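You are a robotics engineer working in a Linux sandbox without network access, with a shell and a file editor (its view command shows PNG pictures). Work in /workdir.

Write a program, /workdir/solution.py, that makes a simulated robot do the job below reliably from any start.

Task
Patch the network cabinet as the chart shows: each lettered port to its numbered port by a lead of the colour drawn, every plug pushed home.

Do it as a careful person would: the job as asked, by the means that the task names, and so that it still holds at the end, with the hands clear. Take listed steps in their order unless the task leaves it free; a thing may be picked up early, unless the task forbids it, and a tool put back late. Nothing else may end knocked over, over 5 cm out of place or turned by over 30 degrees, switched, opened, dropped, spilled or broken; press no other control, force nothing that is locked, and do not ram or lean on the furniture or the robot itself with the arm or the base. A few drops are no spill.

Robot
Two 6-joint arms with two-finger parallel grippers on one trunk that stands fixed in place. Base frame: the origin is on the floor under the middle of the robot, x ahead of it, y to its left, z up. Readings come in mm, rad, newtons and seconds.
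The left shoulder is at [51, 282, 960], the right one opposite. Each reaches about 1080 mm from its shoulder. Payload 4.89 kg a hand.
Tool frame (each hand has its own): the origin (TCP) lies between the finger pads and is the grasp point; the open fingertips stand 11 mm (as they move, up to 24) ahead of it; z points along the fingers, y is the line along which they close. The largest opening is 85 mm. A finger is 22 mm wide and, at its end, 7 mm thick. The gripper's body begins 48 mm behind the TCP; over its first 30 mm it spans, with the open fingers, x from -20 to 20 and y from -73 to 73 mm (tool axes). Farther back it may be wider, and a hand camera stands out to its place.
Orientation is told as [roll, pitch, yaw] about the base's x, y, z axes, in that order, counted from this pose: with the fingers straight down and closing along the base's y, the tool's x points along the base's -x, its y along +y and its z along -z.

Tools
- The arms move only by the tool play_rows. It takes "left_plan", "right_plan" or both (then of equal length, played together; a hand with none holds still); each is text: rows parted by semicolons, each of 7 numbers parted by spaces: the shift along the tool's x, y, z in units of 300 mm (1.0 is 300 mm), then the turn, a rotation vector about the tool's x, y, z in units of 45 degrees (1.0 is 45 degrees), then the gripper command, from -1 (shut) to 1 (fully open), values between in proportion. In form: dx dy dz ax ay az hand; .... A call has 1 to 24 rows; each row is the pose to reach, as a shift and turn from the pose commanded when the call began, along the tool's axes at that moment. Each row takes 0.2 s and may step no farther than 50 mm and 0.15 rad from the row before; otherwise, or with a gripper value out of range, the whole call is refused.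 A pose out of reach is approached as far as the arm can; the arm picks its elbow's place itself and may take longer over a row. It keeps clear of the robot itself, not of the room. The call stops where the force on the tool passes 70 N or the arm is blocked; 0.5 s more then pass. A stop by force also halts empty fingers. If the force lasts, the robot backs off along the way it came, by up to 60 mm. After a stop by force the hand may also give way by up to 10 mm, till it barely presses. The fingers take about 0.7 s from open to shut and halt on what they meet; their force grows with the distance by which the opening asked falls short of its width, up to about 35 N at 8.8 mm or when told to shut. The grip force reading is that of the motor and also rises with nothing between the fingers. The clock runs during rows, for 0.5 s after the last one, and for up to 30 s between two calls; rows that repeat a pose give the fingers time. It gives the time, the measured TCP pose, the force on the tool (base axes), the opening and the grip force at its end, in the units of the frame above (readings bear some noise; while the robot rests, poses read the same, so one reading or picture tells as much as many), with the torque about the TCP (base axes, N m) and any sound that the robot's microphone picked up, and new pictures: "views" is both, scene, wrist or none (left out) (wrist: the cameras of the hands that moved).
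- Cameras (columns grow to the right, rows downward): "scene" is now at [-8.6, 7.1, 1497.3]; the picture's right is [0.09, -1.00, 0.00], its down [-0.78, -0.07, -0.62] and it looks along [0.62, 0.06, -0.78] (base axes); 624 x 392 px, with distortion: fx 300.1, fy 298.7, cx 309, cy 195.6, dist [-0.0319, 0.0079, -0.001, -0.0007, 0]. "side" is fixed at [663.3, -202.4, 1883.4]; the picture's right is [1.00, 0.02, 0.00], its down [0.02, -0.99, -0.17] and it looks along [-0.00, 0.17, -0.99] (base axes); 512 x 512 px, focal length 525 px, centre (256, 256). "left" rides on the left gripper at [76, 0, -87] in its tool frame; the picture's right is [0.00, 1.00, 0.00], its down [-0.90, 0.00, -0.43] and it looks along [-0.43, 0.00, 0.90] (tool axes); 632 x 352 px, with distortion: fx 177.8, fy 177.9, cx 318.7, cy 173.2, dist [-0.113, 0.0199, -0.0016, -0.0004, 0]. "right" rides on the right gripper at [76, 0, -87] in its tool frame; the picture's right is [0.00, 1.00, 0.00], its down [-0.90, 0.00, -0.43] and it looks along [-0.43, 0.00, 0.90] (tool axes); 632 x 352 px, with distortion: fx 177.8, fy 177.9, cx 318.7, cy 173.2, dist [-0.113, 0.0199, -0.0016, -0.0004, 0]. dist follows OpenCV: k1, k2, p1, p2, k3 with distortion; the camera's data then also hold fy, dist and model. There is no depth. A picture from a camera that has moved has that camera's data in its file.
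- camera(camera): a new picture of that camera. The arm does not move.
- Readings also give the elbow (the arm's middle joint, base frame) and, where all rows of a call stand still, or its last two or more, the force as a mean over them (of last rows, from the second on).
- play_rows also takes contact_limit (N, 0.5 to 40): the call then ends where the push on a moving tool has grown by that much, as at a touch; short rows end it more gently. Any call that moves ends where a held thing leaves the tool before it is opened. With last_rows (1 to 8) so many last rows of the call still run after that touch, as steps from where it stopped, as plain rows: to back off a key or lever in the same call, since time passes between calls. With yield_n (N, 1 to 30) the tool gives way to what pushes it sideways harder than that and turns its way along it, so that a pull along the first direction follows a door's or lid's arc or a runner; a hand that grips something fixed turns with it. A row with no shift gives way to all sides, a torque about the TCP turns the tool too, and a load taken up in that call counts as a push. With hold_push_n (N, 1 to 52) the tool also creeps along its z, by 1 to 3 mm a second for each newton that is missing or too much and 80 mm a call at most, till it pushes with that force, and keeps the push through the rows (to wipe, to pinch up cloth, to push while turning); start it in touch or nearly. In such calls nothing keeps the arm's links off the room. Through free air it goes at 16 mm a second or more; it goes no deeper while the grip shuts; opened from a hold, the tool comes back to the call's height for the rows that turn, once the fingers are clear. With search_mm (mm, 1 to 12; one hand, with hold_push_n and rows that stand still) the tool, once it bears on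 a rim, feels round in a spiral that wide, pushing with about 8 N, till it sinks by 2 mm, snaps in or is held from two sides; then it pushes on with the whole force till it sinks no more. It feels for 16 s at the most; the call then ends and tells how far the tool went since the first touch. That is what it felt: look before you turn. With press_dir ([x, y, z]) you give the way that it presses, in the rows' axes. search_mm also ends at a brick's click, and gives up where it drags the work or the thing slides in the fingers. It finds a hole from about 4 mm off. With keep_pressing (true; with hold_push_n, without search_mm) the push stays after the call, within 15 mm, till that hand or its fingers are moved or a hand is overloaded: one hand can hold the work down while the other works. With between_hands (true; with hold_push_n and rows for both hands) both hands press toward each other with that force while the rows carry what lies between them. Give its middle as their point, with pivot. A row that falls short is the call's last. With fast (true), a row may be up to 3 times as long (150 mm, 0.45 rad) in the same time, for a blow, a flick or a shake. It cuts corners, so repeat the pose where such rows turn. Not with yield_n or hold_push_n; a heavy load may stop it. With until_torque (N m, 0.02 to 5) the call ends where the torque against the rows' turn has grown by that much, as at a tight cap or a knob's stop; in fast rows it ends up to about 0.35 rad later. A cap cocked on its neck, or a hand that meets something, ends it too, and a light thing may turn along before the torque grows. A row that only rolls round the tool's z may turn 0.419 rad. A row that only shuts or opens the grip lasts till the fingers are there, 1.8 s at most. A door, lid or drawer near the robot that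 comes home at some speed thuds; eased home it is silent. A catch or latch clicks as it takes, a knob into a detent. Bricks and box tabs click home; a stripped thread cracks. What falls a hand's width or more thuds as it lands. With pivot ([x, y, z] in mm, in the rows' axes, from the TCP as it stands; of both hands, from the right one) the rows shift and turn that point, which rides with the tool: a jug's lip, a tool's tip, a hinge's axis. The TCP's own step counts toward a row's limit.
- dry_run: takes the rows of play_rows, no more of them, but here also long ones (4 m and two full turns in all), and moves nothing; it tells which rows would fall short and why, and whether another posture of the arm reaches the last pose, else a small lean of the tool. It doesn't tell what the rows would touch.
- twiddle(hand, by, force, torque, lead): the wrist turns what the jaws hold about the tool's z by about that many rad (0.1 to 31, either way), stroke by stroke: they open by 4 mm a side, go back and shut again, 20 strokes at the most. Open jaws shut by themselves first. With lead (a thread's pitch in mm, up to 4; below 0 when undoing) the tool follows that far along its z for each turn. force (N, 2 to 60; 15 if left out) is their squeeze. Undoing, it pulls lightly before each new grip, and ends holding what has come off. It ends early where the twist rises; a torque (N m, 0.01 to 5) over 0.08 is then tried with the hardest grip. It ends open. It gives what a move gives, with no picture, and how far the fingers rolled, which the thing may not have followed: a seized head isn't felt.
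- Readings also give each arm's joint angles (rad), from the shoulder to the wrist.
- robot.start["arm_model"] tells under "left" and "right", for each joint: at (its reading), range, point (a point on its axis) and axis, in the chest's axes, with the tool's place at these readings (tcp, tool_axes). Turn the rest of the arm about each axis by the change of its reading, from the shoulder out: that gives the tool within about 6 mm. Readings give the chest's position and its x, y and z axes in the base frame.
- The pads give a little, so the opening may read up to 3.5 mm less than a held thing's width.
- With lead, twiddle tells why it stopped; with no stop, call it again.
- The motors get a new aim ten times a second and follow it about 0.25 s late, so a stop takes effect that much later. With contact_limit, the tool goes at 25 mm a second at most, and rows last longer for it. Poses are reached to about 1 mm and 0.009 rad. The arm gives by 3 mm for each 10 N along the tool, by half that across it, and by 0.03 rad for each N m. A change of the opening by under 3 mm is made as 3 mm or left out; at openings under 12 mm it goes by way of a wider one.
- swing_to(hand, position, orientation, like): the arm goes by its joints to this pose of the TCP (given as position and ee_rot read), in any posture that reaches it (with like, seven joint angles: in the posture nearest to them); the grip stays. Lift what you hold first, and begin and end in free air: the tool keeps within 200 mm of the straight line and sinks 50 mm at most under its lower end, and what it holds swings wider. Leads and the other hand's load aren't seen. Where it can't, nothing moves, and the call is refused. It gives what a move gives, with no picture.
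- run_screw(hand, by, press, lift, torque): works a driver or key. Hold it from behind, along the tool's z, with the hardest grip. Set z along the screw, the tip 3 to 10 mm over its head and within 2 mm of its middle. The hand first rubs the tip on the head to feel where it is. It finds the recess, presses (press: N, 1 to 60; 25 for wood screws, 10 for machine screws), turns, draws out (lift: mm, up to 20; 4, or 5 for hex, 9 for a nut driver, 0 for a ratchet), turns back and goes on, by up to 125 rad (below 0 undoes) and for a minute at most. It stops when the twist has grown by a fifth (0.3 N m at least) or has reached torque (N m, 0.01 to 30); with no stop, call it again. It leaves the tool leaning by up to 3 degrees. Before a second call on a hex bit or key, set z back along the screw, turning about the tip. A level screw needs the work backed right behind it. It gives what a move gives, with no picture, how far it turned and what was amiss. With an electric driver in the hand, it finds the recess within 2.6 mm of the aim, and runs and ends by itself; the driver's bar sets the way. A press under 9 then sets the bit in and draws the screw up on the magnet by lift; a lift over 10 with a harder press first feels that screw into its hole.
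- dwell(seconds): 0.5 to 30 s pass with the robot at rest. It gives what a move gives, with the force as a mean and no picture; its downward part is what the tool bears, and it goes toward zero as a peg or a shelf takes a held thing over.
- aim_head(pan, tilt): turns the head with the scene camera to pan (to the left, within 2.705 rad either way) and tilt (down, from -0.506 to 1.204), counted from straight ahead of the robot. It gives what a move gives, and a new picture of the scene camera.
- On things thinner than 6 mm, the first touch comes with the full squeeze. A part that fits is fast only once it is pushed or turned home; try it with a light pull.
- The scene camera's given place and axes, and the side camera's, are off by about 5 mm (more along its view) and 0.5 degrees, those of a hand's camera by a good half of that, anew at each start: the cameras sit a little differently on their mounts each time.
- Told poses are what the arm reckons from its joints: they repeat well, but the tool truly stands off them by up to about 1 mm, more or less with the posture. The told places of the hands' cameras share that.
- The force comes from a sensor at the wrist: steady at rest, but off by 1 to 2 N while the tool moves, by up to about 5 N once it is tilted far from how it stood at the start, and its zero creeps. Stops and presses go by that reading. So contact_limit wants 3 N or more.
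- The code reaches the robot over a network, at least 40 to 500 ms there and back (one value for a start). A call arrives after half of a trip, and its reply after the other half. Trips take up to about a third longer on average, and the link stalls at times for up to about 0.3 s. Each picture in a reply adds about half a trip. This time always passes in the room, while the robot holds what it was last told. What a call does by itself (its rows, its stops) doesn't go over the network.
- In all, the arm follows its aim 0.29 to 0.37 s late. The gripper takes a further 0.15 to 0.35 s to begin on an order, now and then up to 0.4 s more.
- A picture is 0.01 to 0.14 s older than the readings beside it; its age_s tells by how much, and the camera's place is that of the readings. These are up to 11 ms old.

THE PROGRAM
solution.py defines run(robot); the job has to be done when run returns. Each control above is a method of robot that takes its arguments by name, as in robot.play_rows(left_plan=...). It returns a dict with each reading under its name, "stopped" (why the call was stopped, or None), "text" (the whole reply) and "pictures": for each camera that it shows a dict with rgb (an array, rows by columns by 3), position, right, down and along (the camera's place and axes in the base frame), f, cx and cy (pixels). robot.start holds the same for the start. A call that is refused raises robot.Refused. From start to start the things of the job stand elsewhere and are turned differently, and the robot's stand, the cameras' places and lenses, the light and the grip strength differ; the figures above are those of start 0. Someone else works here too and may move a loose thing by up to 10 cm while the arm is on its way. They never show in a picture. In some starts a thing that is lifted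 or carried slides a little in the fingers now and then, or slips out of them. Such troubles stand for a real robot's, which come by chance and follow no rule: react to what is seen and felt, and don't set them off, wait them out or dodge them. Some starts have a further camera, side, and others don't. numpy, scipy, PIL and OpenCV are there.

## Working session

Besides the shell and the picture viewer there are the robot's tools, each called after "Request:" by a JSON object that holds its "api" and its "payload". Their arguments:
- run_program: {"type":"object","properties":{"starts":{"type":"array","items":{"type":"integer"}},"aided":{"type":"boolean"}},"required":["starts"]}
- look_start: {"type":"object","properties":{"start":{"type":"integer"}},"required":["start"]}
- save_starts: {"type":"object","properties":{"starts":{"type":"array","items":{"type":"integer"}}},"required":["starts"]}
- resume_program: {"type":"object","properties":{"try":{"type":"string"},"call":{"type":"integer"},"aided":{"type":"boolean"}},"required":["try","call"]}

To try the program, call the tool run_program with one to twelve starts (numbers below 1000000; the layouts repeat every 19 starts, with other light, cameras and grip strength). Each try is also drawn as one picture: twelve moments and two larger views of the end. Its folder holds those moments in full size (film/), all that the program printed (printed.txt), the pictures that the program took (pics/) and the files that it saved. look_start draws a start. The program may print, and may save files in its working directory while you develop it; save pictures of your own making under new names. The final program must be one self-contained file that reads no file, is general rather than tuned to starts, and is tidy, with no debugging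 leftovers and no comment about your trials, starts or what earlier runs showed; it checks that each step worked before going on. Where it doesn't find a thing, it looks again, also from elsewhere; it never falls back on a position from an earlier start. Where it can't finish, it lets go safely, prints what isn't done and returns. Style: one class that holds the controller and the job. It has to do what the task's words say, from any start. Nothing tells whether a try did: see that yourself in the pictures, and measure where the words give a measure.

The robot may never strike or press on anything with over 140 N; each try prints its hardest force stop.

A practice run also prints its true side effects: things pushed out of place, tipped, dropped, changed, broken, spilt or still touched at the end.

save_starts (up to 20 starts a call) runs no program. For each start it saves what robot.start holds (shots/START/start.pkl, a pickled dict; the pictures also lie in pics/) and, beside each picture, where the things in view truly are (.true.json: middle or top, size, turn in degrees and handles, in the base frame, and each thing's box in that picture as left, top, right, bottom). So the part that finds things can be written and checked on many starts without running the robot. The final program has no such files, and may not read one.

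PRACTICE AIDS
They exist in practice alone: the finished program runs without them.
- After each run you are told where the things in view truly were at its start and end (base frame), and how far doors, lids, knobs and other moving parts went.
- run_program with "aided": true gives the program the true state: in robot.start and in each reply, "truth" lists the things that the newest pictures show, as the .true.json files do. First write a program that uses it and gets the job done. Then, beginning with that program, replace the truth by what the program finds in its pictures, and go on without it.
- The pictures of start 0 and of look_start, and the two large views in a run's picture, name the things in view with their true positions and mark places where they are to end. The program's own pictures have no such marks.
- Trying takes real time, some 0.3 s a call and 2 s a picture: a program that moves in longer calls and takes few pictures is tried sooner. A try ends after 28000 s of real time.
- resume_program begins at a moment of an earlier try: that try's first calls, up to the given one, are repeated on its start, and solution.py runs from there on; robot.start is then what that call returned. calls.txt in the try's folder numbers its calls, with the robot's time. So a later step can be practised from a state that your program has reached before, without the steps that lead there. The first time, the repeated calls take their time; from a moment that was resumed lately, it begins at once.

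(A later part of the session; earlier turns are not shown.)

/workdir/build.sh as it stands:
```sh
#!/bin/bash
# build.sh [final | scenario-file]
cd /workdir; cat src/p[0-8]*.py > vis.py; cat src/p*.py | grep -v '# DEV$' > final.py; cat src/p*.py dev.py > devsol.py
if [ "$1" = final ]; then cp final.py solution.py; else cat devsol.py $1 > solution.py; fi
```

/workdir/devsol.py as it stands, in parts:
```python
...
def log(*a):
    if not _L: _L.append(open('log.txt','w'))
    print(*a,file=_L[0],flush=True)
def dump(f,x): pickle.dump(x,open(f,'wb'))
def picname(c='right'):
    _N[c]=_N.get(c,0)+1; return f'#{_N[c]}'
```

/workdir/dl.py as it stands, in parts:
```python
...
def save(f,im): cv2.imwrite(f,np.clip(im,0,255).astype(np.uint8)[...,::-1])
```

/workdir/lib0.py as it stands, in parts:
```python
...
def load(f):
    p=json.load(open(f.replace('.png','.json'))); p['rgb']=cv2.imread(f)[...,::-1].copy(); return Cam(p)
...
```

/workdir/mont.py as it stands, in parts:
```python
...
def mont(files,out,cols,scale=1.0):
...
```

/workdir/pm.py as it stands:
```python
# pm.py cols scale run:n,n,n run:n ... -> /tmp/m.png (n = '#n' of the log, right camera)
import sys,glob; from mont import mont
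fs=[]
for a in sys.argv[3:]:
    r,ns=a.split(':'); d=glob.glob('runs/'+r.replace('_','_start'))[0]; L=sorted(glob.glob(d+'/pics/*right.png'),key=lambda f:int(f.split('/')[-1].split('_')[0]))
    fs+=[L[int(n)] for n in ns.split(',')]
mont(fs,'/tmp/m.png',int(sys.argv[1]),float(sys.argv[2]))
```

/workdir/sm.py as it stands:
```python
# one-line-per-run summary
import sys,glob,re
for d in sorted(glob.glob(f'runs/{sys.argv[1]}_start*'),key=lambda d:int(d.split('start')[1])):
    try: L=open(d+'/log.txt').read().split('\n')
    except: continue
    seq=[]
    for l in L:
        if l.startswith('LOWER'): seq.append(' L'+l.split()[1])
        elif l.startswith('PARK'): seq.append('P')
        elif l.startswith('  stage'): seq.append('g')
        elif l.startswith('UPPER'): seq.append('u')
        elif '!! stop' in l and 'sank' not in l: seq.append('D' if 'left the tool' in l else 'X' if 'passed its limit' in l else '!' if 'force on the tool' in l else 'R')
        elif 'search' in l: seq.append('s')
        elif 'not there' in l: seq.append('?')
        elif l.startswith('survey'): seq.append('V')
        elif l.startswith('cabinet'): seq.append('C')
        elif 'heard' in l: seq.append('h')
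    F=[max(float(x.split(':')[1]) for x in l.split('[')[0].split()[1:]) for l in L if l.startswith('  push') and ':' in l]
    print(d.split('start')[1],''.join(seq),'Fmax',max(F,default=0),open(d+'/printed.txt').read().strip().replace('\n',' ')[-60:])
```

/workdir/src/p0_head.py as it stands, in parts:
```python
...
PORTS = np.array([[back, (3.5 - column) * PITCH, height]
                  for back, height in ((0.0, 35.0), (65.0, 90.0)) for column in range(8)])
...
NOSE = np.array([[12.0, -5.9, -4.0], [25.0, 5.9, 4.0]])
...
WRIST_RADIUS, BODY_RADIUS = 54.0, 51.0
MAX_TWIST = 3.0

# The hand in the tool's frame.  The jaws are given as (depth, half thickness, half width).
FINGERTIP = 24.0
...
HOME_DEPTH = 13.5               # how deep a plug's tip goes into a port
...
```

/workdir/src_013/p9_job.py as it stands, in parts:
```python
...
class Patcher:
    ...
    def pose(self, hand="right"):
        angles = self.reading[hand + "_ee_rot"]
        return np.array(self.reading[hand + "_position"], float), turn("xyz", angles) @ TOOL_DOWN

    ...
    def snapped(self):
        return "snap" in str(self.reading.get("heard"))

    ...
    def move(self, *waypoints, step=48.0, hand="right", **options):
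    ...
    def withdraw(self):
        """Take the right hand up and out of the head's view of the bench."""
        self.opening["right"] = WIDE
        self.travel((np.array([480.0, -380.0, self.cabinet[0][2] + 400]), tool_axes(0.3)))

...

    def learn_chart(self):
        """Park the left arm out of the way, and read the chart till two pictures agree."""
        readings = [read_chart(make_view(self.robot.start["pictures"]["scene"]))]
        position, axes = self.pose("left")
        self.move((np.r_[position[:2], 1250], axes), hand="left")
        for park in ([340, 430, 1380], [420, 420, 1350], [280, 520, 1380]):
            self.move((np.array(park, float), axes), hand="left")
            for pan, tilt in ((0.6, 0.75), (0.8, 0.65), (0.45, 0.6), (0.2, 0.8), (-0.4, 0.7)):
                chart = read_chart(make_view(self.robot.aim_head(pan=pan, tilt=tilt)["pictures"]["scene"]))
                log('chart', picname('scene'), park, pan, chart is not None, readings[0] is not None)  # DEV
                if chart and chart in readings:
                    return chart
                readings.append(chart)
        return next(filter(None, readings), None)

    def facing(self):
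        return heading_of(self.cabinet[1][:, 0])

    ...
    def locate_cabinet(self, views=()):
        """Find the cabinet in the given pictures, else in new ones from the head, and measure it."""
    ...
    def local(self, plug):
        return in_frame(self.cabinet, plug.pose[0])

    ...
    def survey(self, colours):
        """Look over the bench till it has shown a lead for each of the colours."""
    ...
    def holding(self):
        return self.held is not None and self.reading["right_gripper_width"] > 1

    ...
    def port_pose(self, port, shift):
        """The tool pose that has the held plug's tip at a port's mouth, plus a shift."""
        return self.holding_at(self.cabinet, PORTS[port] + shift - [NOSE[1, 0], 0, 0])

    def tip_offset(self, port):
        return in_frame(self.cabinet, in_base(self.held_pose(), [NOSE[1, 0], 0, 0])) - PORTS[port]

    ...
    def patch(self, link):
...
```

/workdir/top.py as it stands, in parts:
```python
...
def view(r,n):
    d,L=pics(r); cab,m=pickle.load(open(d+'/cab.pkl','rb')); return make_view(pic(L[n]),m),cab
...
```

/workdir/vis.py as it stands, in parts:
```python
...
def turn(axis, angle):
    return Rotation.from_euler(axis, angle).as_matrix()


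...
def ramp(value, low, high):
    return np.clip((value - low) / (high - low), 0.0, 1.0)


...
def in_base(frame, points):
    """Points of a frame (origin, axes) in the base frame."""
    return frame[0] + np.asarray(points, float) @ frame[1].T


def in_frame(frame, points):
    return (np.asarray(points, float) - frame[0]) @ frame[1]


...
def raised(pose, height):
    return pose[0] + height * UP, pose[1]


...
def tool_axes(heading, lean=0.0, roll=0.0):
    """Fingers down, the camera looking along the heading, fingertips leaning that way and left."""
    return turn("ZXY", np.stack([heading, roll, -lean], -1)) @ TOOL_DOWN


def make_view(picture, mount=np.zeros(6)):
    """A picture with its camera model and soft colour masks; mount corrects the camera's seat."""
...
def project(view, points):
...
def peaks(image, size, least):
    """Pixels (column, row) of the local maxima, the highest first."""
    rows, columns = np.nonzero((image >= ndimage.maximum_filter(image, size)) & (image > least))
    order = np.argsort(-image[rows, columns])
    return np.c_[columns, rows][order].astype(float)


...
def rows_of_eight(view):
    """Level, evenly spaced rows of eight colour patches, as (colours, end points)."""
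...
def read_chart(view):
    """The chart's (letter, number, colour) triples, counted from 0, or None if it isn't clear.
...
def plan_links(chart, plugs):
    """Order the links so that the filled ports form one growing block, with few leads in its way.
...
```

View /tmp/m.png

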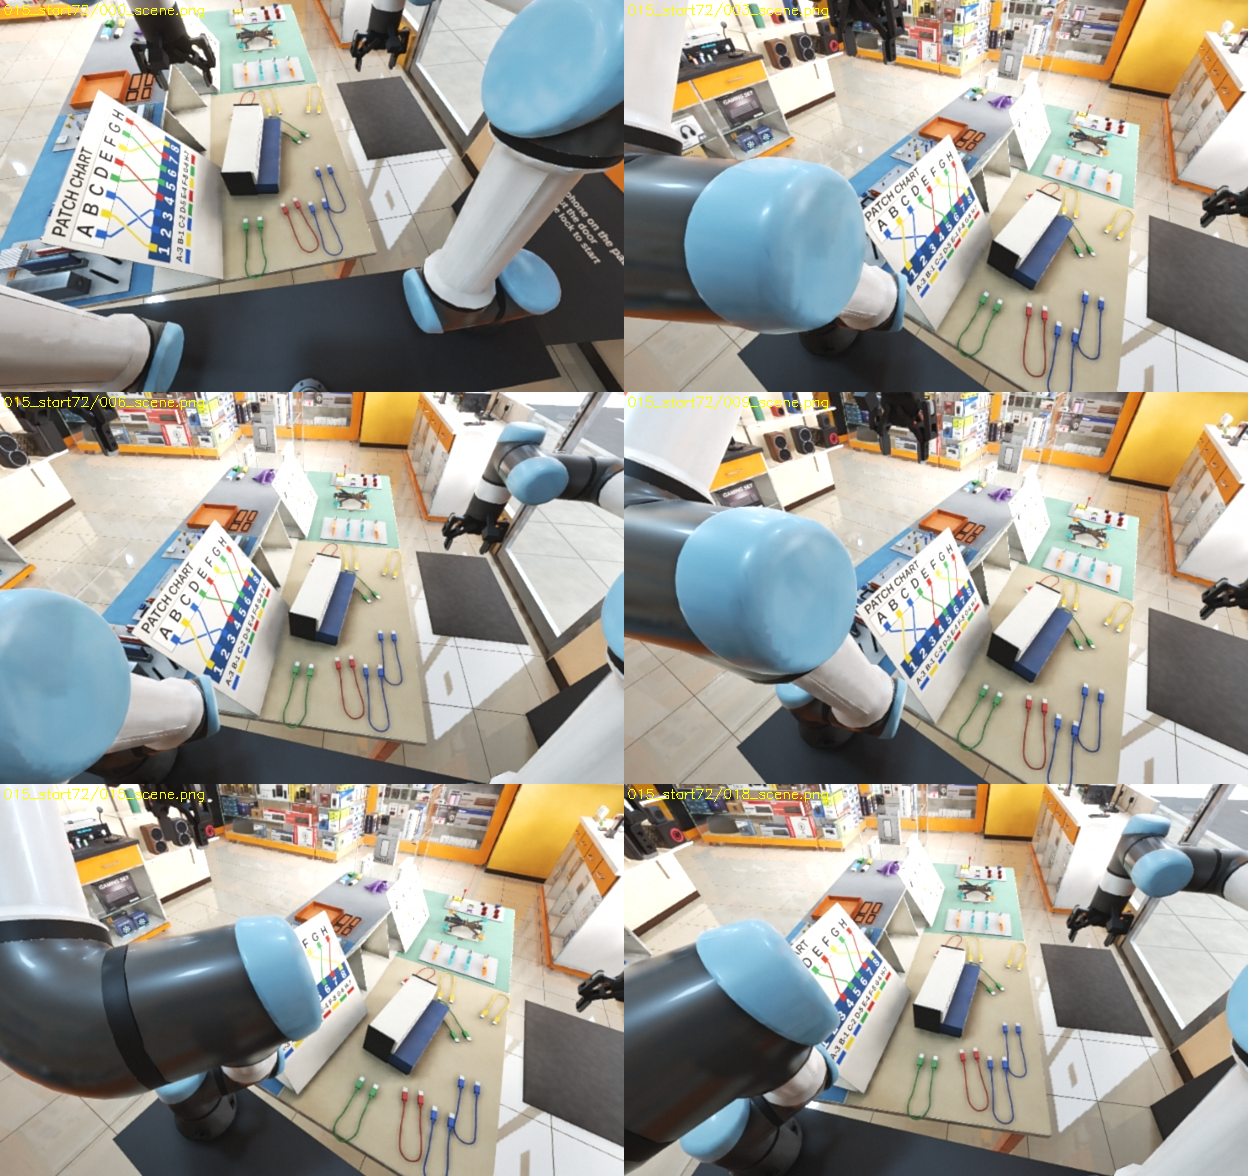

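```bash
cd /workdir && cat src/p2_chart.py; cat dl.py; cat top.py
```

```text
# ---------------------------------------------------------------- the chart

def rows_of_eight(view):
    """Level, evenly spaced rows of eight colour patches, as (colours, end points)."""
    smooth = np.array([cv2.GaussianBlur(mask, (0, 0), 1.5) for mask in view.masks])
    thick = np.array([cv2.GaussianBlur(mask, (0, 0), 2.6) for mask in view.masks])
    pixels = np.vstack([peaks(np.where(s > 0.5, t, 0), 7, 0.3) for s, t in zip(smooth, thick)])
    spots = on_level(view, pixels, view.position[2] - 500)
    first, last = np.triu_indices(len(spots), 1)
    span = np.linalg.norm(pixels[first] - pixels[last], axis=1)
    first, last = (index[(span > 60) & (span < 400)] for index in (first, last))
    steps = np.linspace(0, 7, 15)[:, None] / 7
    along = project(view, spots[first, None] * (1 - steps) + spots[last, None] * steps)
    strength = np.array([sample(mask, along) for mask in smooth])
    patches, gaps = strength.max(0)[:, ::2], strength.max(0)[:, 1::2]
    colours = strength.argmax(0)[:, ::2]
    score = patches.mean(1) + patches.min(1) - 0.5 * gaps.mean(1)
    varied = (np.diff(colours) != 0).sum(1) >= 3
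    return [(colours[i], spots[[first[i], last[i]]]) for i in np.argsort(-score)
            if varied[i] and patches[i].min() > 0.3][:40]


def follow_lines(view, top, legend, colours):
    """The numbered port that each letter's line runs to, and how clearly the worst line shows."""
    flat = [(point - view.position)[:2] for point in (*top, *legend)]
    to_level = cv2.getPerspectiveTransform(np.float32([[0, 0], [7, 0], [0, 1], [7, 1]]),
                                           np.float32(flat))
    steps = np.linspace(0.05, 0.95, 24)[:, None]
    cover = np.zeros((8, 8))
    for letter, colour in enumerate(colours):
        across = letter + (np.arange(8)[:, None, None] - letter) * steps + np.linspace(-0.15, 0.15, 7)
        down = np.broadcast_to(LINE_TOP + (LINE_FOOT - LINE_TOP) * steps, across.shape)
        level = cv2.perspectiveTransform(np.c_[across.ravel(), down.ravel()][None], to_level)[0]
        pixels = project(view, view.position + np.c_[level, np.full(len(level), -500.0)])
        tint = sample(view.tints[colour], pixels).reshape(across.shape)
        cover[letter] = ramp(tint.max(2) - np.median(tint), 0.03, 0.10).mean(1)
    letters, numbers = linear_sum_assignment(-cover)
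    return numbers, cover[letters, numbers].min()


def read_chart(view):
    """The chart's (letter, number, colour) triples, counted from 0, or None if it isn't clear.

    The patches under the letters and the legend's swatches show the same colours in the same
    order; together they frame the lines.
    """
    best, clearest = None, 0.5
    for (colours, one), (other_colours, other) in combinations(rows_of_eight(view), 2):
        if np.dot(one[1] - one[0], other[1] - other[0]) < 0:
            other, other_colours = other[::-1], other_colours[::-1]
        along, other_along = one[1] - one[0], other[1] - other[0]
        apart = np.cross(along, other[0] - one[0])[2] / (along @ along)
        if (np.any(colours != other_colours) or abs(apart) < 0.2
                or abs(wrap(heading_of(along) - heading_of(other_along))) > 0.1):
            continue
        top, legend = one, other
        if along @ along < other_along @ other_along:
            top, legend, apart = other, one, -apart
        if apart > 0:
            top, legend, colours = top[::-1], legend[::-1], colours[::-1]
        numbers, clarity = follow_lines(view, top, legend, colours)
        if clarity > clearest:
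            best, clearest = list(zip(range(8), numbers.tolist(), colours.tolist())), clarity
    return best

import json,glob,pickle,cv2,numpy as np
def pic(f):
    p=json.load(open(f.replace('.png','.json'))); p['rgb']=cv2.imread(f)[...,::-1].copy(); return p
def survey(s):
    d=f'runs/006_start{s}'; fs=sorted(glob.glob(d+'/pics/*right.png'))[1:]
    return [pic(f) for f in fs], pickle.load(open(d+'/log.pkl','rb'))['cab']
S=[20,21,22,24,26,28,29,30,31,32,33,34]
def tile(ims,cols):
    h=max(i.shape[0] for i in ims);w=max(i.shape[1] for i in ims); rows=(len(ims)+cols-1)//cols
    M=np.zeros((rows*h,cols*w,3),np.uint8)
    for k,i in enumerate(ims):
        r,c=divmod(k,cols);M[r*h:r*h+i.shape[0],c*w:c*w+i.shape[1]]=i
    return M
def save(f,im): cv2.imwrite(f,np.clip(im,0,255).astype(np.uint8)[...,::-1])
# top-down mosaics in the cabinet frame from survey pictures
from vis import *; from dl import *; import sys
def pics(r):
    d='runs/'+r.replace('_','_start'); return d,sorted(glob.glob(d+'/pics/*right.png'),key=lambda f:int(f.split('/')[-1].split('_')[0]))
def view(r,n):
    d,L=pics(r); cab,m=pickle.load(open(d+'/cab.pkl','rb')); return make_view(pic(L[n]),m),cab
def mosaic(r,ns,xs=(-260,330),ys=(-460,460),res=1.2):
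    P=grid(np.arange(xs[1],xs[0],-res),np.arange(ys[1],ys[0],-res),[3]); h=len(np.arange(xs[1],xs[0],-res))
    best=np.full(len(P),1e9); out=np.zeros((len(P),3))
    for n in ns:
        v,cab=view(r,n); B=in_base(cab,P); px=project(v,B); d=np.linalg.norm(B-v.position,axis=1)
        ok=(px[:,0]>0)&(px[:,0]<631)&(px[:,1]>0)&(px[:,1]<195+.75*np.maximum(abs(px[:,0]-318)-95,0))&(px[:,1]<351)&~behind(v,cab,B)&(d<best)
        out[ok]=np.stack([sample(v.rgb[...,c],px[ok]) for c in range(3)],-1); best[ok]=d[ok]
    im=out.reshape(h,-1,3).astype(np.uint8); cv2.putText(im,f"{r} L{int(r.split('_')[1])%19}",(5,20),0,.6,(255,255,0),2); return im
if __name__=='__main__':
    save('/tmp/m.png',tile([mosaic(r,range(5,10),res=1.45) for r in sys.argv[1:]],3))
```

```bash
cd /workdir && cat > t23.py <<'E'
from vis import *; from dl import *
v=make_view(pic('runs/015_start72/pics/006_scene.png'))
im=cv2.resize(v.rgb,None,fx=4,fy=4,interpolation=cv2.INTER_CUBIC).clip(0,255).astype(np.uint8).copy()
for c,e in rows_of_eight(v)[:12]:
    p=project(v,e); print(c,p.round().ravel())
    cv2.line(im,tuple((p[0]*4).astype(int)),tuple((p[1]*4).astype(int)),(255,0,255),1)
save('/tmp/m.png',im[450:1400,400:1400])
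E
python3 t23.py
```

```text
[1 2 0 2 2 2 2 3] [235. 213. 210. 272.]
```

View /tmp/m.png

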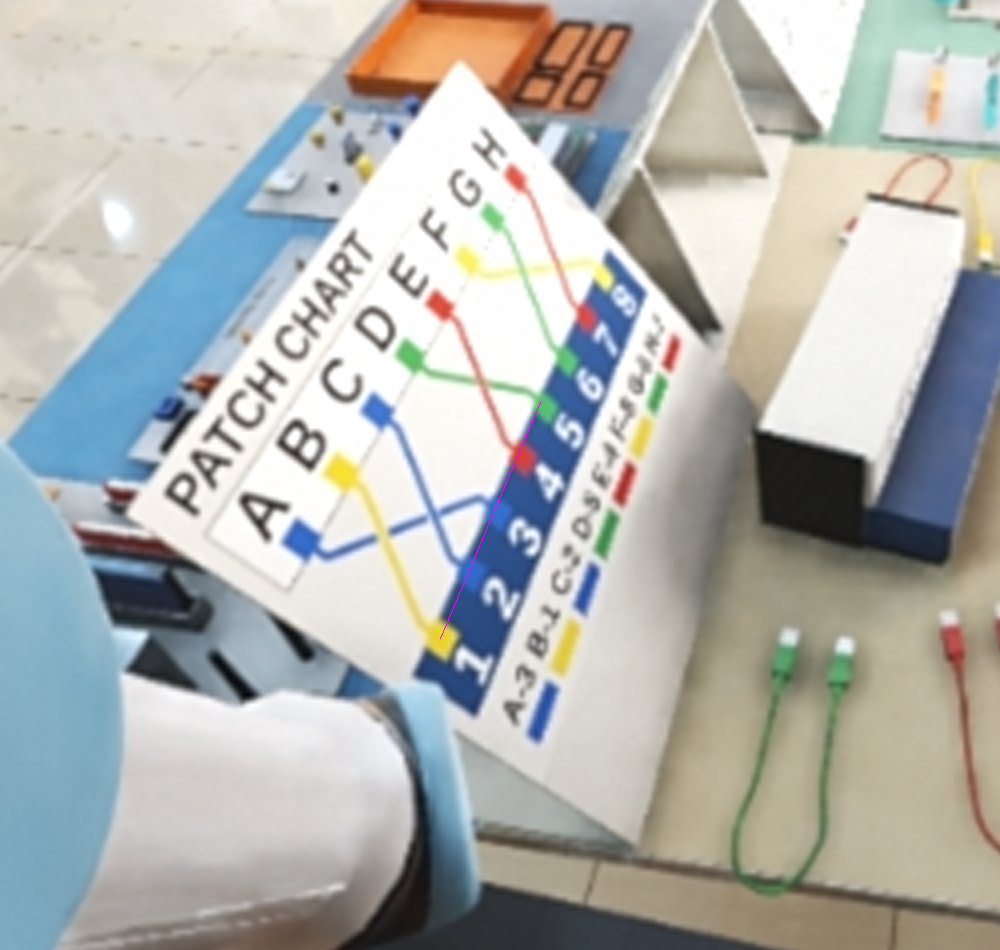

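```bash
cd /workdir && cat > t24.py <<'E'
from vis import *; from dl import *; import time,hashlib,sys
T=[(0,2,2),(1,0,3),(2,1,2),(3,4,1),(4,3,0),(5,7,3),(6,5,1),(7,6,0)]
fs=sorted(glob.glob(sys.argv[1] if len(sys.argv)>1 else 'runs/*/pics/*scene.png'))+([] if len(sys.argv)>1 else sorted(glob.glob('shots/*/pics/*scene.png')))
seen=set(); res=[]
for f in fs:
    key=(f.split('/')[1].split('start')[-1],f.split('/')[-1])
    if key in seen: continue
    seen.add(key)
    v=make_view(pic(f)); t=time.time(); c=read_chart(v); res.append((f,'ok' if c==T else 'none' if c is None else 'WRONG',time.time()-t))
from collections import Counter
print(Counter(r[1] for r in res),max(r[2] for r in res))
print([r[0] for r in res if r[1]=='WRONG'])
pickle.dump(res,open('/tmp/chart.pkl','wb'))
E
python3 t24.py; cp /tmp/chart.pkl /tmp/chart0.pkl
```

```text
Counter({'ok': 83, 'none': 49}) 0.062416791915893555
[]
```

```bash
cd /workdir && python3 - <<'E'
import re
s=open('src/p2_chart.py').read()
old=s[s.index('    smooth = np.array([cv2.GaussianBlur(mask'):s.index('    spots = on_level')]
new='''    masks = [ramp(cv2.morphologyEx(np.maximum(tint, 0), cv2.MORPH_TOPHAT, np.ones((19, 19))), 0.05, 0.25)
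             for tint in view.tints]
    smooth, thick = ([cv2.GaussianBlur(mask, (0, 0), blur) for mask in masks] for blur in (1.5, 2.6))
    pixels = np.vstack([peaks(np.where(s > 0.5, t, 0), 7, 0.25)[:120] for s, t in zip(smooth, thick)])
'''
s=s.replace(old,new); open('src/p2_chart.py','w').write(s)
E
./build.sh && python3 t24.py; python3 - <<'E'
import pickle; from mont import mont
a=pickle.load(open('/tmp/chart0.pkl','rb')); b=pickle.load(open('/tmp/chart.pkl','rb'))
print('lost',[x[0] for x,y in zip(a,b) if x[1]=='ok' and y[1]!='ok'])
N=[y[0] for y in b if y[1]!='ok']; print(len(N))
mont(N[:36],'/tmp/m.png',6,0.42)
E
```

```text
Counter({'ok': 104, 'none': 28}) 0.18112754821777344
[]
lost []
28
```

View /tmp/m.png

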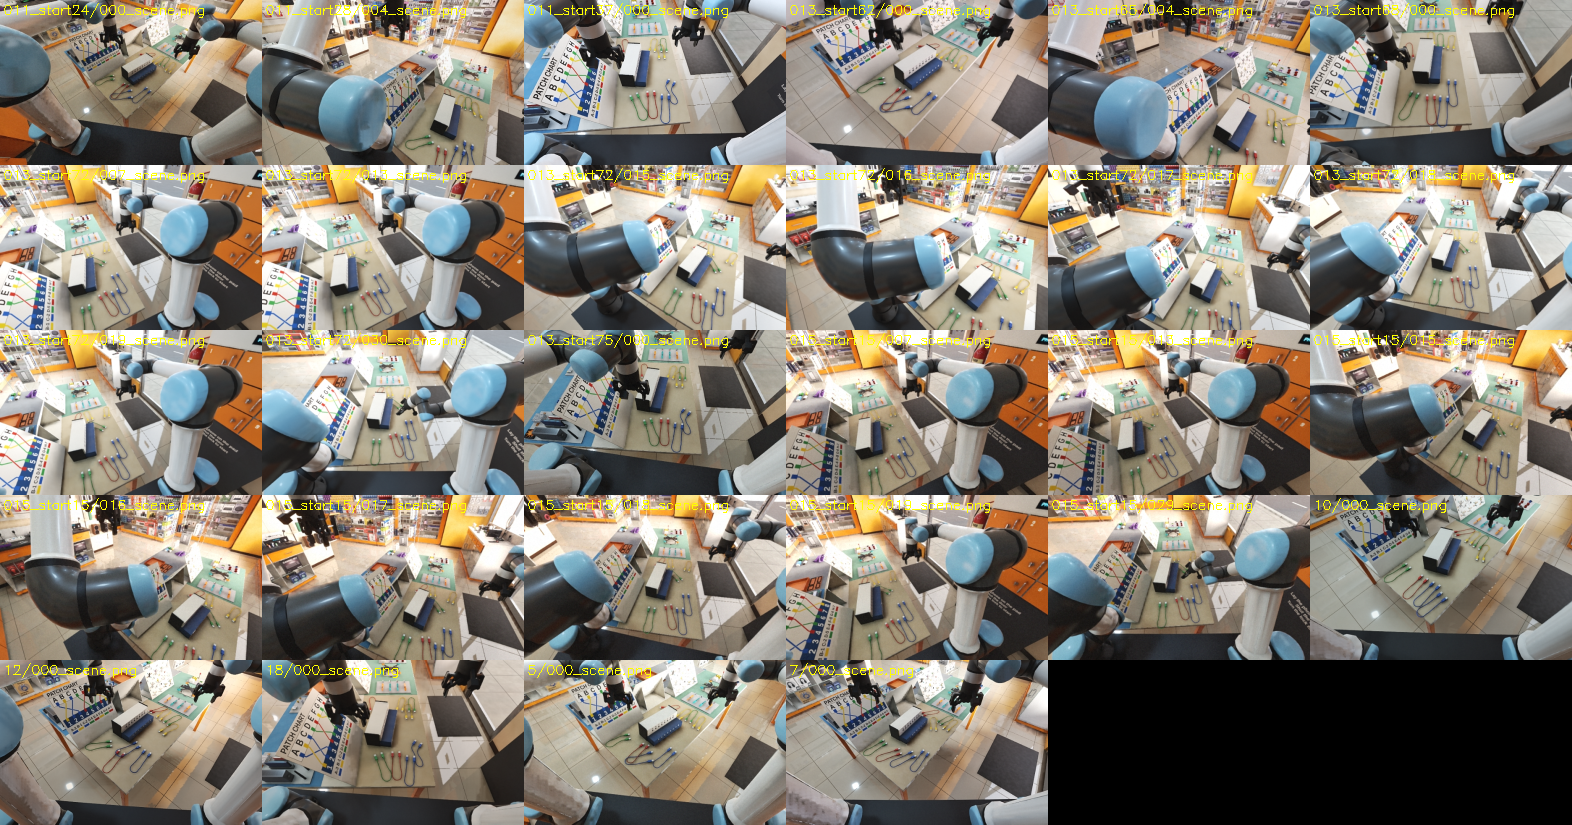

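```bash
cd /workdir; python3 pm.py 3 0.8 015_53:5,7,8,9,15,16,17,19 015_72:5,8,16,17
```

```text
(no output)
```

View /tmp/m.png

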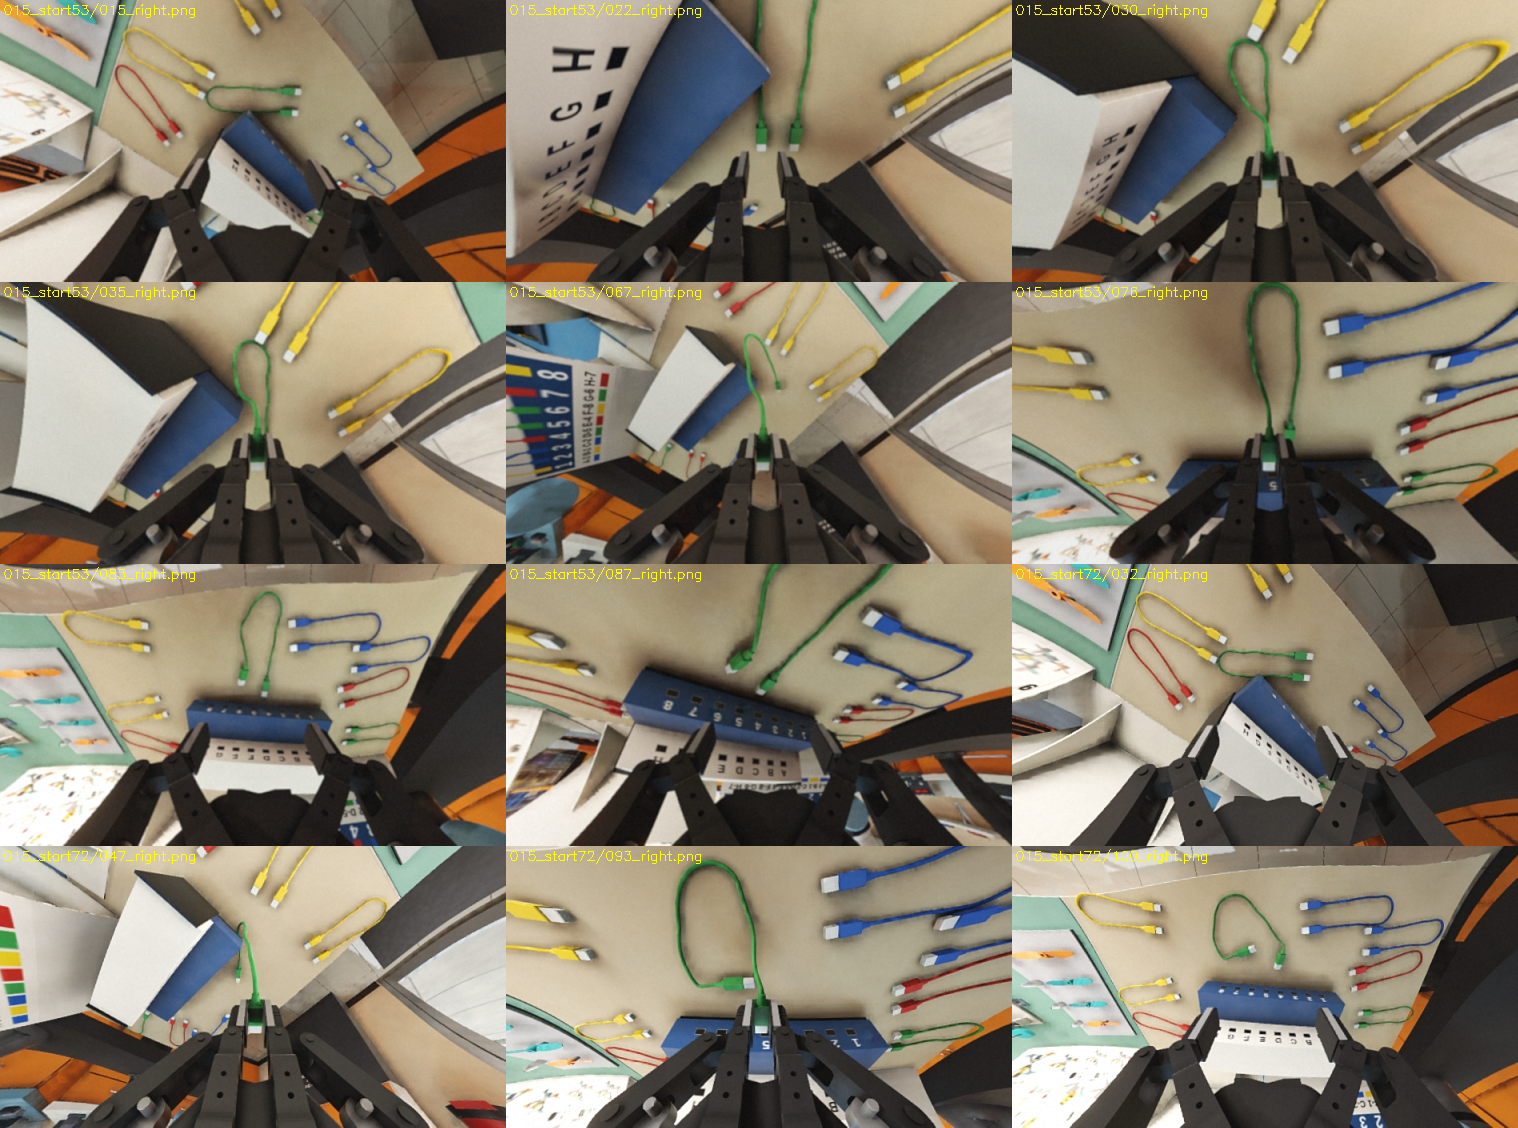

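```bash
cd /workdir; python3 sm.py 013; cat runs/01[03]_start*/log.txt | grep "^  grip" | awk '{print $2, $4}' | sort -n | uniq -c | awk '{printf "%s:%s(%s) ", $2,$3,$1}'; echo; python3 ins.py 013 | tail -25 | cut -c1-200; grep -h "search\|!! stop.*sank" runs/013_start*/log.txt | grep search | cut -c1-80 | tr '\n' ';'
```

```text
57 CV L1g L1us L2u!u!u!!u!u!!u!u!!u L3g! L3u L4u L5!g! L5u L6u L7u L0u Fmax 31.0 16 1760.1
59 CV L1u L2u L3u L4u L5u L0u L6 L6g! L6u L7u Fmax 18.0 16 1343.8
61 CV L1g L1u L2u L0u L3u L4u L5u L6Pgg! L6u L7u Fmax 27.0 16 1358.1
62 CV L1g! L1u L2u L3! L3! L3g L3g L3g L3sg L3sg L3sg L3sg L3sg L3su L4u L5u L0u L6g! L6g!!! L6!!g L6g L6u L7u Fmax 36.0 16 2435.6
63 CV L1!g L1u L2u L0u L3u L4u L5? L5g L5u L6CPggh L6g L6g L6g L6g L6g L6g L6g L6g L6g L6g L6g Fmax 28.0 Not done: H to 7 (red). Not done: F to 8 (yellow). 12 1973.0
65 CV L3hu L4g! L4su L2Pgu L1!g! L1u L0u L5u L6g! L6u L7u Fmax 31.0 16 1341.3
66 CV L1g L1u L2u L3u L0hu L4g L4g L4uuuuu!uuu! Fmax 28.0  Not done: H to 7 (red). Not done: F to 8 (yellow). 9 1161.6
68 CV L1u L2u L3u L4u L0u L5u L6g L6u L7u Fmax 19.0 16 1308.9
71 CV L1u L2u L0u L3u L4u L5u L6g! L6u L7u Fmax 22.0 16 1213.2
72 CV L4!g!! L4Cg!!h L4 L4 L4 L4 L4 L4g!!! L4? L4? L4 L4 Fmax 0  Not done: C to 2 (blue). Not done: B to 1 (yellow). 0 550.3
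73 CV L1u L2u L3u L4u L5g L5u L0su L6g! L6u L7u Fmax 23.0 16 1406.2
75 CV L0hu!!!u!!!u!!!!u!!!u!!!!!u!!!!u!!!!!u!!! Fmax 21.0 . Not done: H to 7 (red). Not done: F to 8 (yellow). 1 384.5
0.0:-20.0(4) 0.0:-36.0(4) 0.0:-4(1) 0.0:-4.0(6) 0.0:-60.0(1) 0.0:19.0(3) 0.0:6.0(8) 2.6:-4.0(1) 2.8:-46(1) 2.9:-36.0(1) 3.2:-46(2) 3.3:-36.0(2) 3.3:-60.0(1) 11.9:-20.0(1) 11.9:-4.0(3) 12.0:-4(1) 12.0:-4.0(8) 12.1:-4(1) 12.1:6(1) 12.2:-4.0(1) 12.8:-4.0(1) 13.3:-14(1) 13.3:-4.0(1) 13.9:-20.0(1) 13.9:-4(62) 13.9:-4.0(85) 13.9:6.0(1) 14.0:-22(1) 14.0:-4(74) 14.0:-4.0(44) 14.0:6(3) 14.0:6.0(1) 14.1:-20.0(1) 14.1:-4(59) 14.1:-4.0(52) 14.1:6(1) 14.3:-4(2) 14.3:6(1) 14.4:-14(1) 14.4:-4(3) 14.4:-4.0(3) 14.5:-4.0(1) 14.8:6(1) 14.9:-20.0(1) 15.1:-4.0(1) 15.2:-4(1) 18.0:-4(1) 18.0:6(1) 18.3:-4.0(1) 18.4:-4(6) 18.4:19(1) 18.4:6(3) 20.6:-4(1) 20.8:-4(1) 21.2:6(1) 
 [57.    0.    6.4   0.07  1.4  -0.09  0.46 -1.61 31.    0.   -1.43]
 [61.    1.    6.9   0.08  0.7   0.06  0.79  1.1  27.    0.   -0.33]
 [62.    0.    5.8   0.16  0.45  0.11  0.4  -3.8  10.    1.   -0.2 ]
 [62.    0.    6.2   0.15  0.08  0.15  0.41 -3.7  16.    1.   -0.3 ]
 [62.    0.    7.1   0.19  0.87  0.03  0.46 -2.8  11.    1.   -0.3 ]
 [62.    0.    7.    0.19  0.87  0.02  0.45 -2.8  11.    1.   -0.3 ]
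 [62.    0.    7.5   0.19  0.26  0.12  0.37 -1.8  13.    1.   -0.4 ]
 [62.    0.    7.3   0.2   0.37  0.12  0.37 -2.4  12.    1.   -0.3 ]
 [62.    0.    5.9  -0.02 -0.3   0.09  0.39 -0.9  25.    0.    0.07]
 [63.    1.    7.3   0.08  0.96 -0.02  0.7  -0.8  28.    0.   -1.2 ]
 [65.    0.    5.7  -0.01 -0.89  0.09  0.47 -1.3  14.    1.    0.4 ]
 [65.    0.    7.6   0.08  0.74 -0.05  0.46 -1.21 31.    0.    0.43]
 [66.    1.    6.8   0.09  1.16 -0.05  0.54  1.6  28.    0.   -0.67]
 [66.    0.    6.    0.09  0.21 -0.03  0.34 -0.6  25.    0.   -0.7 ]
 [73.    0.    6.3  -0.01  0.13  0.03  0.29  0.2  12.    1.    0.3 ]]
up 0 z mean/sd -0.47 0.87 tilt 0.027 0.045 corr z~tilt -0.47 F [14. 19.]
  pitch -0.09 0.05 64 z -0.28 0.48 fitz 6.0
  pitch 0.05 0.09 2 z -1.41 0.2 fitz 7.0
  pitch 0.09 0.13 4 z -0.15 0.32 fitz 10.1
  pitch 0.13 1 11 z -1.54 1.63 fitz 7.6
up 1 z mean/sd -0.02 0.55 tilt 0.007 0.083 corr z~tilt -0.11 F [14.  20.4]
  pitch -0.09 0.05 64 z -0.04 0.38 fitz 5.8
  pitch 0.05 0.09 6 z -0.5 0.86 fitz 8.1
  pitch 0.09 0.13 2 z 0.95 0.65 fitz 7.4
  pitch 0.13 1 2 z 1.1 1.1 fitz 7.4
  search [ 7.  -0.5  2.2] None;  search [ 4.4 -0.2 -3.8] None;  search [ 4.2 -0.3 -3.7] None;  search [ 4.1 -0.3 -2.8] None;  search [ 3.6 -0.3 -2.8] None;  search [ 4.1 -0.4 -1.8] None;  search [ 4.  -0.3 -2.4] None;  search [ 8.3  0.4 -1.3] None;  search [7.9 0.3 0.2] None;
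```

```bash
cd /workdir && python3 - <<'E'
s=open('src/p9_job.py').read()
old=s[s.index('    def learn_chart(self):'):s.index('    def facing(self):')]
new='''    def learn_chart(self):
        """Raise the left arm out of the way, and read the chart till two pictures agree."""
        readings = [read_chart(make_view(self.robot.start["pictures"]["scene"]))]
        self.move(raised(self.aim["left"], 150), (LEFT_REST, tool_axes(0.0, 1.4)), hand="left")
        for tilt, pan in product((0.75, 0.6, 0.95), (0.6, 0.8, 0.4, 0.1, -0.4)):
            chart = read_chart(make_view(self.robot.aim_head(pan=pan, tilt=tilt)["pictures"]["scene"]))
            log('chart', picname('scene'), pan, tilt, chart is not None, readings[0] is not None, self.pose("left")[0], self.reading["left_joint angles"])  # DEV
            if chart and chart in readings:
                return chart
            readings.append(chart)
        return next(filter(None, readings), None)

'''
s=s.replace(old,new); open('src/p9_job.py','w').write(s)
s=open('src/p0_head.py').read()
s=s.replace('MAX_TWIST = 3.0\n','MAX_TWIST = 3.0\nLEFT_REST = np.array([630.0, 290.0, 1640.0])        # the left hand waits here, over all the work\n'); open('src/p0_head.py','w').write(s)
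E
cat > scen_torque.py <<'E'

class T(Patcher):
    def push(self, port, shift, rest):
        shift = np.array(shift, float)
        for _ in range(30):
            self.move(self.port_pose(port, shift), step=3, pressing=True)
            if not self.holding():
                return self.snapped()
            force, tip = self.force() - rest, self.tip_offset(port)
            M = np.array(self.reading["right_moment"]) @ self.cabinet[1] - self.m0
            arm = in_frame(self.cabinet, self.pose()[0]) - PORTS[port]
            log('   p', tip.round(1), force.round(1), M.round(3), (M + np.cross(arm / 1000, force)).round(3))
            on_rim = -force[0] > 10 and tip[0] < 3
            if self.snapped() or on_rim or -force[0] > 26 or tip[0] > HOME_DEPTH + 6:
                break
            shift += [np.interp(-force[0], [3, 12], [3.0, 1.5]), *np.clip(0.15 * force[1:], -0.5, 0.5)]
        log('  push', self.snapped())
        return self.snapped()

    def plug_in(self, port):
        err = self.errs.pop(0)
        log('ERR', port, err)
        tip = in_base(self.held, [NOSE[1, 0], 0, 0])
        axes = self.held[1] @ turn('yz', err)
        self.held = tip - axes @ [NOSE[1, 0], 0, 0], axes
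        self.move(self.port_pose(port, [-8, 0, 0]), step=8, contact_limit=10)
        self.m0 = np.array(self.reading["right_moment"]) @ self.cabinet[1]
        return super().plug_in(port)


def run(robot):
    j = T(robot)
    chart = j.learn_chart()
    j.locate_cabinet([make_view(robot.start["pictures"][n]) for n in ("scene", "right", "left")])
    robot.aim_head(pan=0.0, tilt=0.85)
    j.survey([colour for _, _, colour in chart])
    j.sites = [plug.pose for plug in j.loose]
    j.links = plan_links(chart, [(plug.colour, j.local(plug)) for plug in j.loose])
    mode = int(robot.start["pictures"]["scene"]["rgb"].sum()) % 2
    j.errs = [[[0.13, 0], [-0.13, 0]], [[0, 0], [0, 0.08]]][mode] + [[0, 0]] * 20
    j.patch(j.links[0])
    j.withdraw()
E
./build.sh scen_torque.py
```

```text
(no output)
```

Request:
{"api": "run_program", "payload": {"starts": [59,68,71,73]}}

```text
start 59: the program ran to its end; ended at 272 s after 111 calls; force stops 0; side effects: none; picture: runs/016_start59/film.png
truly, at the start (base frame, mm): blue patch lead middle [451.0, -136.0, 745.0]; blue plug middle [546.0, -150.0, 748.0], turned -96.0 degrees; blue plug middle [551.0, -106.0, 748.0], turned -97.0 degrees; yellow patch lead middle [998.0, -187.0, 744.0]; yellow plug middle [906.0, -147.0, 748.0], turned 54.0 degrees; yellow plug middle [932.0, -112.0, 748.0], turned 54.0 degrees; blue patch lead middle [334.0, -121.0, 745.0]; blue plug middle [434.0, -104.0, 748.0], turned -68.0 degrees; blue plug middle [417.0, -63.0, 748.0], turned -68.0 degrees; green patch lead middle [887.0, -79.0, 745.0]; green plug middle [784.0, -99.0, 748.0], turned 71.0 degrees; green plug middle [799.0, -58.0, 748.0], turned 70.0 degrees; red patch lead middle [325.0, -2.0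, 745.0]; red plug middle [425.0, -19.0, 748.0], turned -87.0 degrees; red plug middle [423.0, 25.0, 748.0], turned -87.0 degrees; yellow patch lead middle [955.0, 18.0, 745.0]
truly, at the end (base frame, mm): blue patch lead middle [602.0, -41.0, 791.0]; blue plug middle [583.0, 68.0, 832.0], turned -4.0 degrees; blue plug middle [549.0, 6.0, 777.0], turned -4.0 degrees; yellow patch lead middle [998.0, -187.0, 744.0]; yellow plug middle [906.0, -147.0, 748.0], turned 54.0 degrees; yellow plug middle [932.0, -112.0, 748.0], turned 54.0 degrees; blue patch lead middle [334.0, -121.0, 745.0]; blue plug middle [434.0, -104.0, 748.0], turned -68.0 degrees; blue plug middle [417.0, -63.0, 748.0], turned -68.0 degrees; green patch lead middle [887.0, -79.0, 745.0]; green plug middle [784.0, -99.0, 748.0], turned 71.0 degrees; green plug middle [799.0, -58.0, 748.0], turned 70.0 degrees; red patch lead middle [325.0, -2.0, 745.0]; red plug middle [425.0, -19.0, 748.0], turned -87.0 degrees; red plug middle [423.0, 25.0, 748.0], turned -87.0 degrees; yellow patch lead middle [955.0, 18.0, 745.0]

start 68: the program ran to its end; ended at 567 s after 191 calls; force stops 0; side effects: none; picture: runs/016_start68/film.png
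truly, at the start (base frame, mm): blue patch lead middle [389.0, -125.0, 745.0]; blue plug middle [484.0, -156.0, 748.0], turned -99.0 degrees; blue plug middle [491.0, -112.0, 748.0], turned -99.0 degrees; yellow patch lead middle [916.0, -192.0, 745.0]; yellow plug middle [816.0, -193.0, 748.0], turned 78.0 degrees; yellow plug middle [825.0, -150.0, 748.0], turned 78.0 degrees; blue patch lead middle [272.0, -51.0, 745.0]; blue plug middle [366.0, -90.0, 748.0], turned -99.0 degrees; blue plug middle [373.0, -46.0, 748.0], turned -99.0 degrees; green patch lead middle [944.0, -100.0, 745.0]; green plug middle [844.0, -117.0, 748.0], turned 87.0 degrees; green plug middle [846.0, -73.0, 748.0], turned 87.0 degrees; red patch lead middle [288.0, 13.0, 745.0]; red plug middle [386.0, -13.0, 748.0], turned -92.0 degrees; red plug middle [387.0, 31.0, 748.0], turned -92.0 degrees; yellow patch lead middle [982.0, -24.0, 745.0]
truly, at the end (base frame, mm): blue patch lead middle [600.0, -127.0, 779.0]; blue plug middle [596.0, -18.0, 832.0], turned -9.0 degrees; blue plug middle [556.0, -78.0, 777.0], turned -9.0 degrees; yellow patch lead middle [916.0, -192.0, 745.0]; yellow plug middle [816.0, -193.0, 748.0], turned 78.0 degrees; yellow plug middle [825.0, -150.0, 748.0], turned 78.0 degrees; blue patch lead middle [272.0, -51.0, 745.0]; blue plug middle [366.0, -90.0, 748.0], turned -99.0 degrees; blue plug middle [373.0, -46.0, 748.0], turned -99.0 degrees; green patch lead middle [944.0, -100.0, 745.0]; green plug middle [844.0, -117.0, 748.0], turned 87.0 degrees; green plug middle [846.0, -73.0, 748.0], turned 87.0 degrees; red patch lead middle [288.0, 13.0, 745.0]; red plug middle [386.0, -13.0, 748.0], turned -92.0 degrees; red plug middle [387.0, 31.0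, 748.0], turned -92.0 degrees; yellow patch lead middle [982.0, -24.0, 745.0]

start 71: the program ran to its end; ended at 251 s after 112 calls; force stops 0; side effects: none; picture: runs/016_start71/film.png
truly, at the start (base frame, mm): blue patch lead middle [467.0, -89.0, 745.0]; blue plug middle [558.0, -132.0, 748.0], turned -102.0 degrees; blue plug middle [568.0, -89.0, 748.0], turned -102.0 degrees; yellow patch lead middle [783.0, -310.0, 745.0]; yellow plug middle [711.0, -245.0, 748.0], turned 45.0 degrees; yellow plug middle [743.0, -214.0, 748.0], turned 45.0 degrees; blue patch lead middle [445.0, 78.0, 745.0]; blue plug middle [519.0, 8.0, 748.0], turned -120.0 degrees; blue plug middle [541.0, 46.0, 748.0], turned -120.0 degrees; green patch lead middle [913.0, -302.0, 745.0]; green plug middle [813.0, -285.0, 748.0], turned 68.0 degrees; green plug middle [830.0, -244.0, 748.0], turned 68.0 degrees; red patch lead middle [491.0, 172.0, 745.0]; red plug middle [548.0, 88.0, 748.0], turned -133.0 degrees; red plug middle [578.0, 120.0, 748.0], turned -133.0 degrees; yellow patch lead middle [994.0, -281.0, 745.0]
truly, at the end (base frame, mm): blue patch lead middle [628.0, -110.0, 789.0]; blue plug middle [696.0, -16.0, 832.0], turned -44.0 degrees; blue plug middle [629.0, -41.0, 777.0], turned -44.0 degrees; yellow patch lead middle [783.0, -310.0, 745.0]; yellow plug middle [711.0, -245.0, 748.0], turned 45.0 degrees; yellow plug middle [743.0, -214.0, 748.0], turned 45.0 degrees; blue patch lead middle [445.0, 78.0, 745.0]; blue plug middle [519.0, 8.0, 748.0], turned -120.0 degrees; blue plug middle [541.0, 46.0, 748.0], turned -120.0 degrees; green patch lead middle [913.0, -302.0, 745.0]; green plug middle [813.0, -285.0, 748.0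], turned 68.0 degrees; green plug middle [830.0, -244.0, 748.0], turned 68.0 degrees; red patch lead middle [491.0, 172.0, 745.0]; red plug middle [548.0, 88.0, 748.0], turned -133.0 degrees; red plug middle [578.0, 120.0, 748.0], turned -133.0 degrees; yellow patch lead middle [994.0, -281.0, 745.0]

start 73: the program ran to its end; ended at 267 s after 110 calls; force stops 0; side effects: none; picture: runs/016_start73/film.png
truly, at the start (base frame, mm): blue patch lead middle [320.0, -117.0, 745.0]; blue plug middle [419.0, -142.0, 748.0], turned -91.0 degrees; blue plug middle [419.0, -98.0, 748.0], turned -91.0 degrees; yellow patch lead middle [996.0, -188.0, 745.0]; yellow plug middle [895.0, -188.0, 748.0], turned 78.0 degrees; yellow plug middle [905.0, -145.0, 748.0], turned 77.0 degrees; blue patch lead middle [440.0, -72.0, 745.0]; blue plug middle [543.0, -90.0, 748.0], turned -72.0 degrees; blue plug middle [530.0, -48.0, 748.0], turned -72.0 degrees; green patch lead middle [873.0, -119.0, 745.0]; green plug middle [768.0, -121.0, 748.0], turned 58.0 degrees; green plug middle [792.0, -83.0, 748.0], turned 58.0 degrees; red patch lead middle [327.0, 80.0, 746.0]; red plug middle [404.0, 23.0, 748.0], turned -112.0 degrees; red plug middle [428.0, 54.0, 748.0], turned -111.0 degrees; yellow patch lead middle [976.0, -20.0, 745.0]
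truly, at the end (base frame, mm): blue patch lead middle [320.0, -117.0, 745.0]; blue plug middle [419.0, -142.0, 748.0], turned -91.0 degrees; blue plug middle [419.0, -98.0, 748.0], turned -91.0 degrees; yellow patch lead middle [996.0, -188.0, 745.0]; yellow plug middle [895.0, -188.0, 748.0], turned 78.0 degrees; yellow plug middle [905.0, -145.0, 748.0], turned 77.0 degrees; blue patch lead middle [573.0, -59.0, 795.0]; blue plug middle [603.0, 61.0, 832.0], turned -13.0 degrees; blue plug middle [559.0, 4.0, 777.0], turned -13.0 degrees; green patch lead middle [873.0, -119.0, 745.0]; green plug middle [768.0, -121.0, 748.0], turned 58.0 degrees; green plug middle [792.0, -83.0, 748.0], turned 58.0 degrees; red patch lead middle [327.0, 80.0, 746.0]; red plug middle [404.0, 23.0, 748.0], turned -112.0 degrees; red plug middle [428.0, 54.0, 748.0], turned -111.0 degrees; yellow patch lead middle [976.0, -20.0, 745.0]
```

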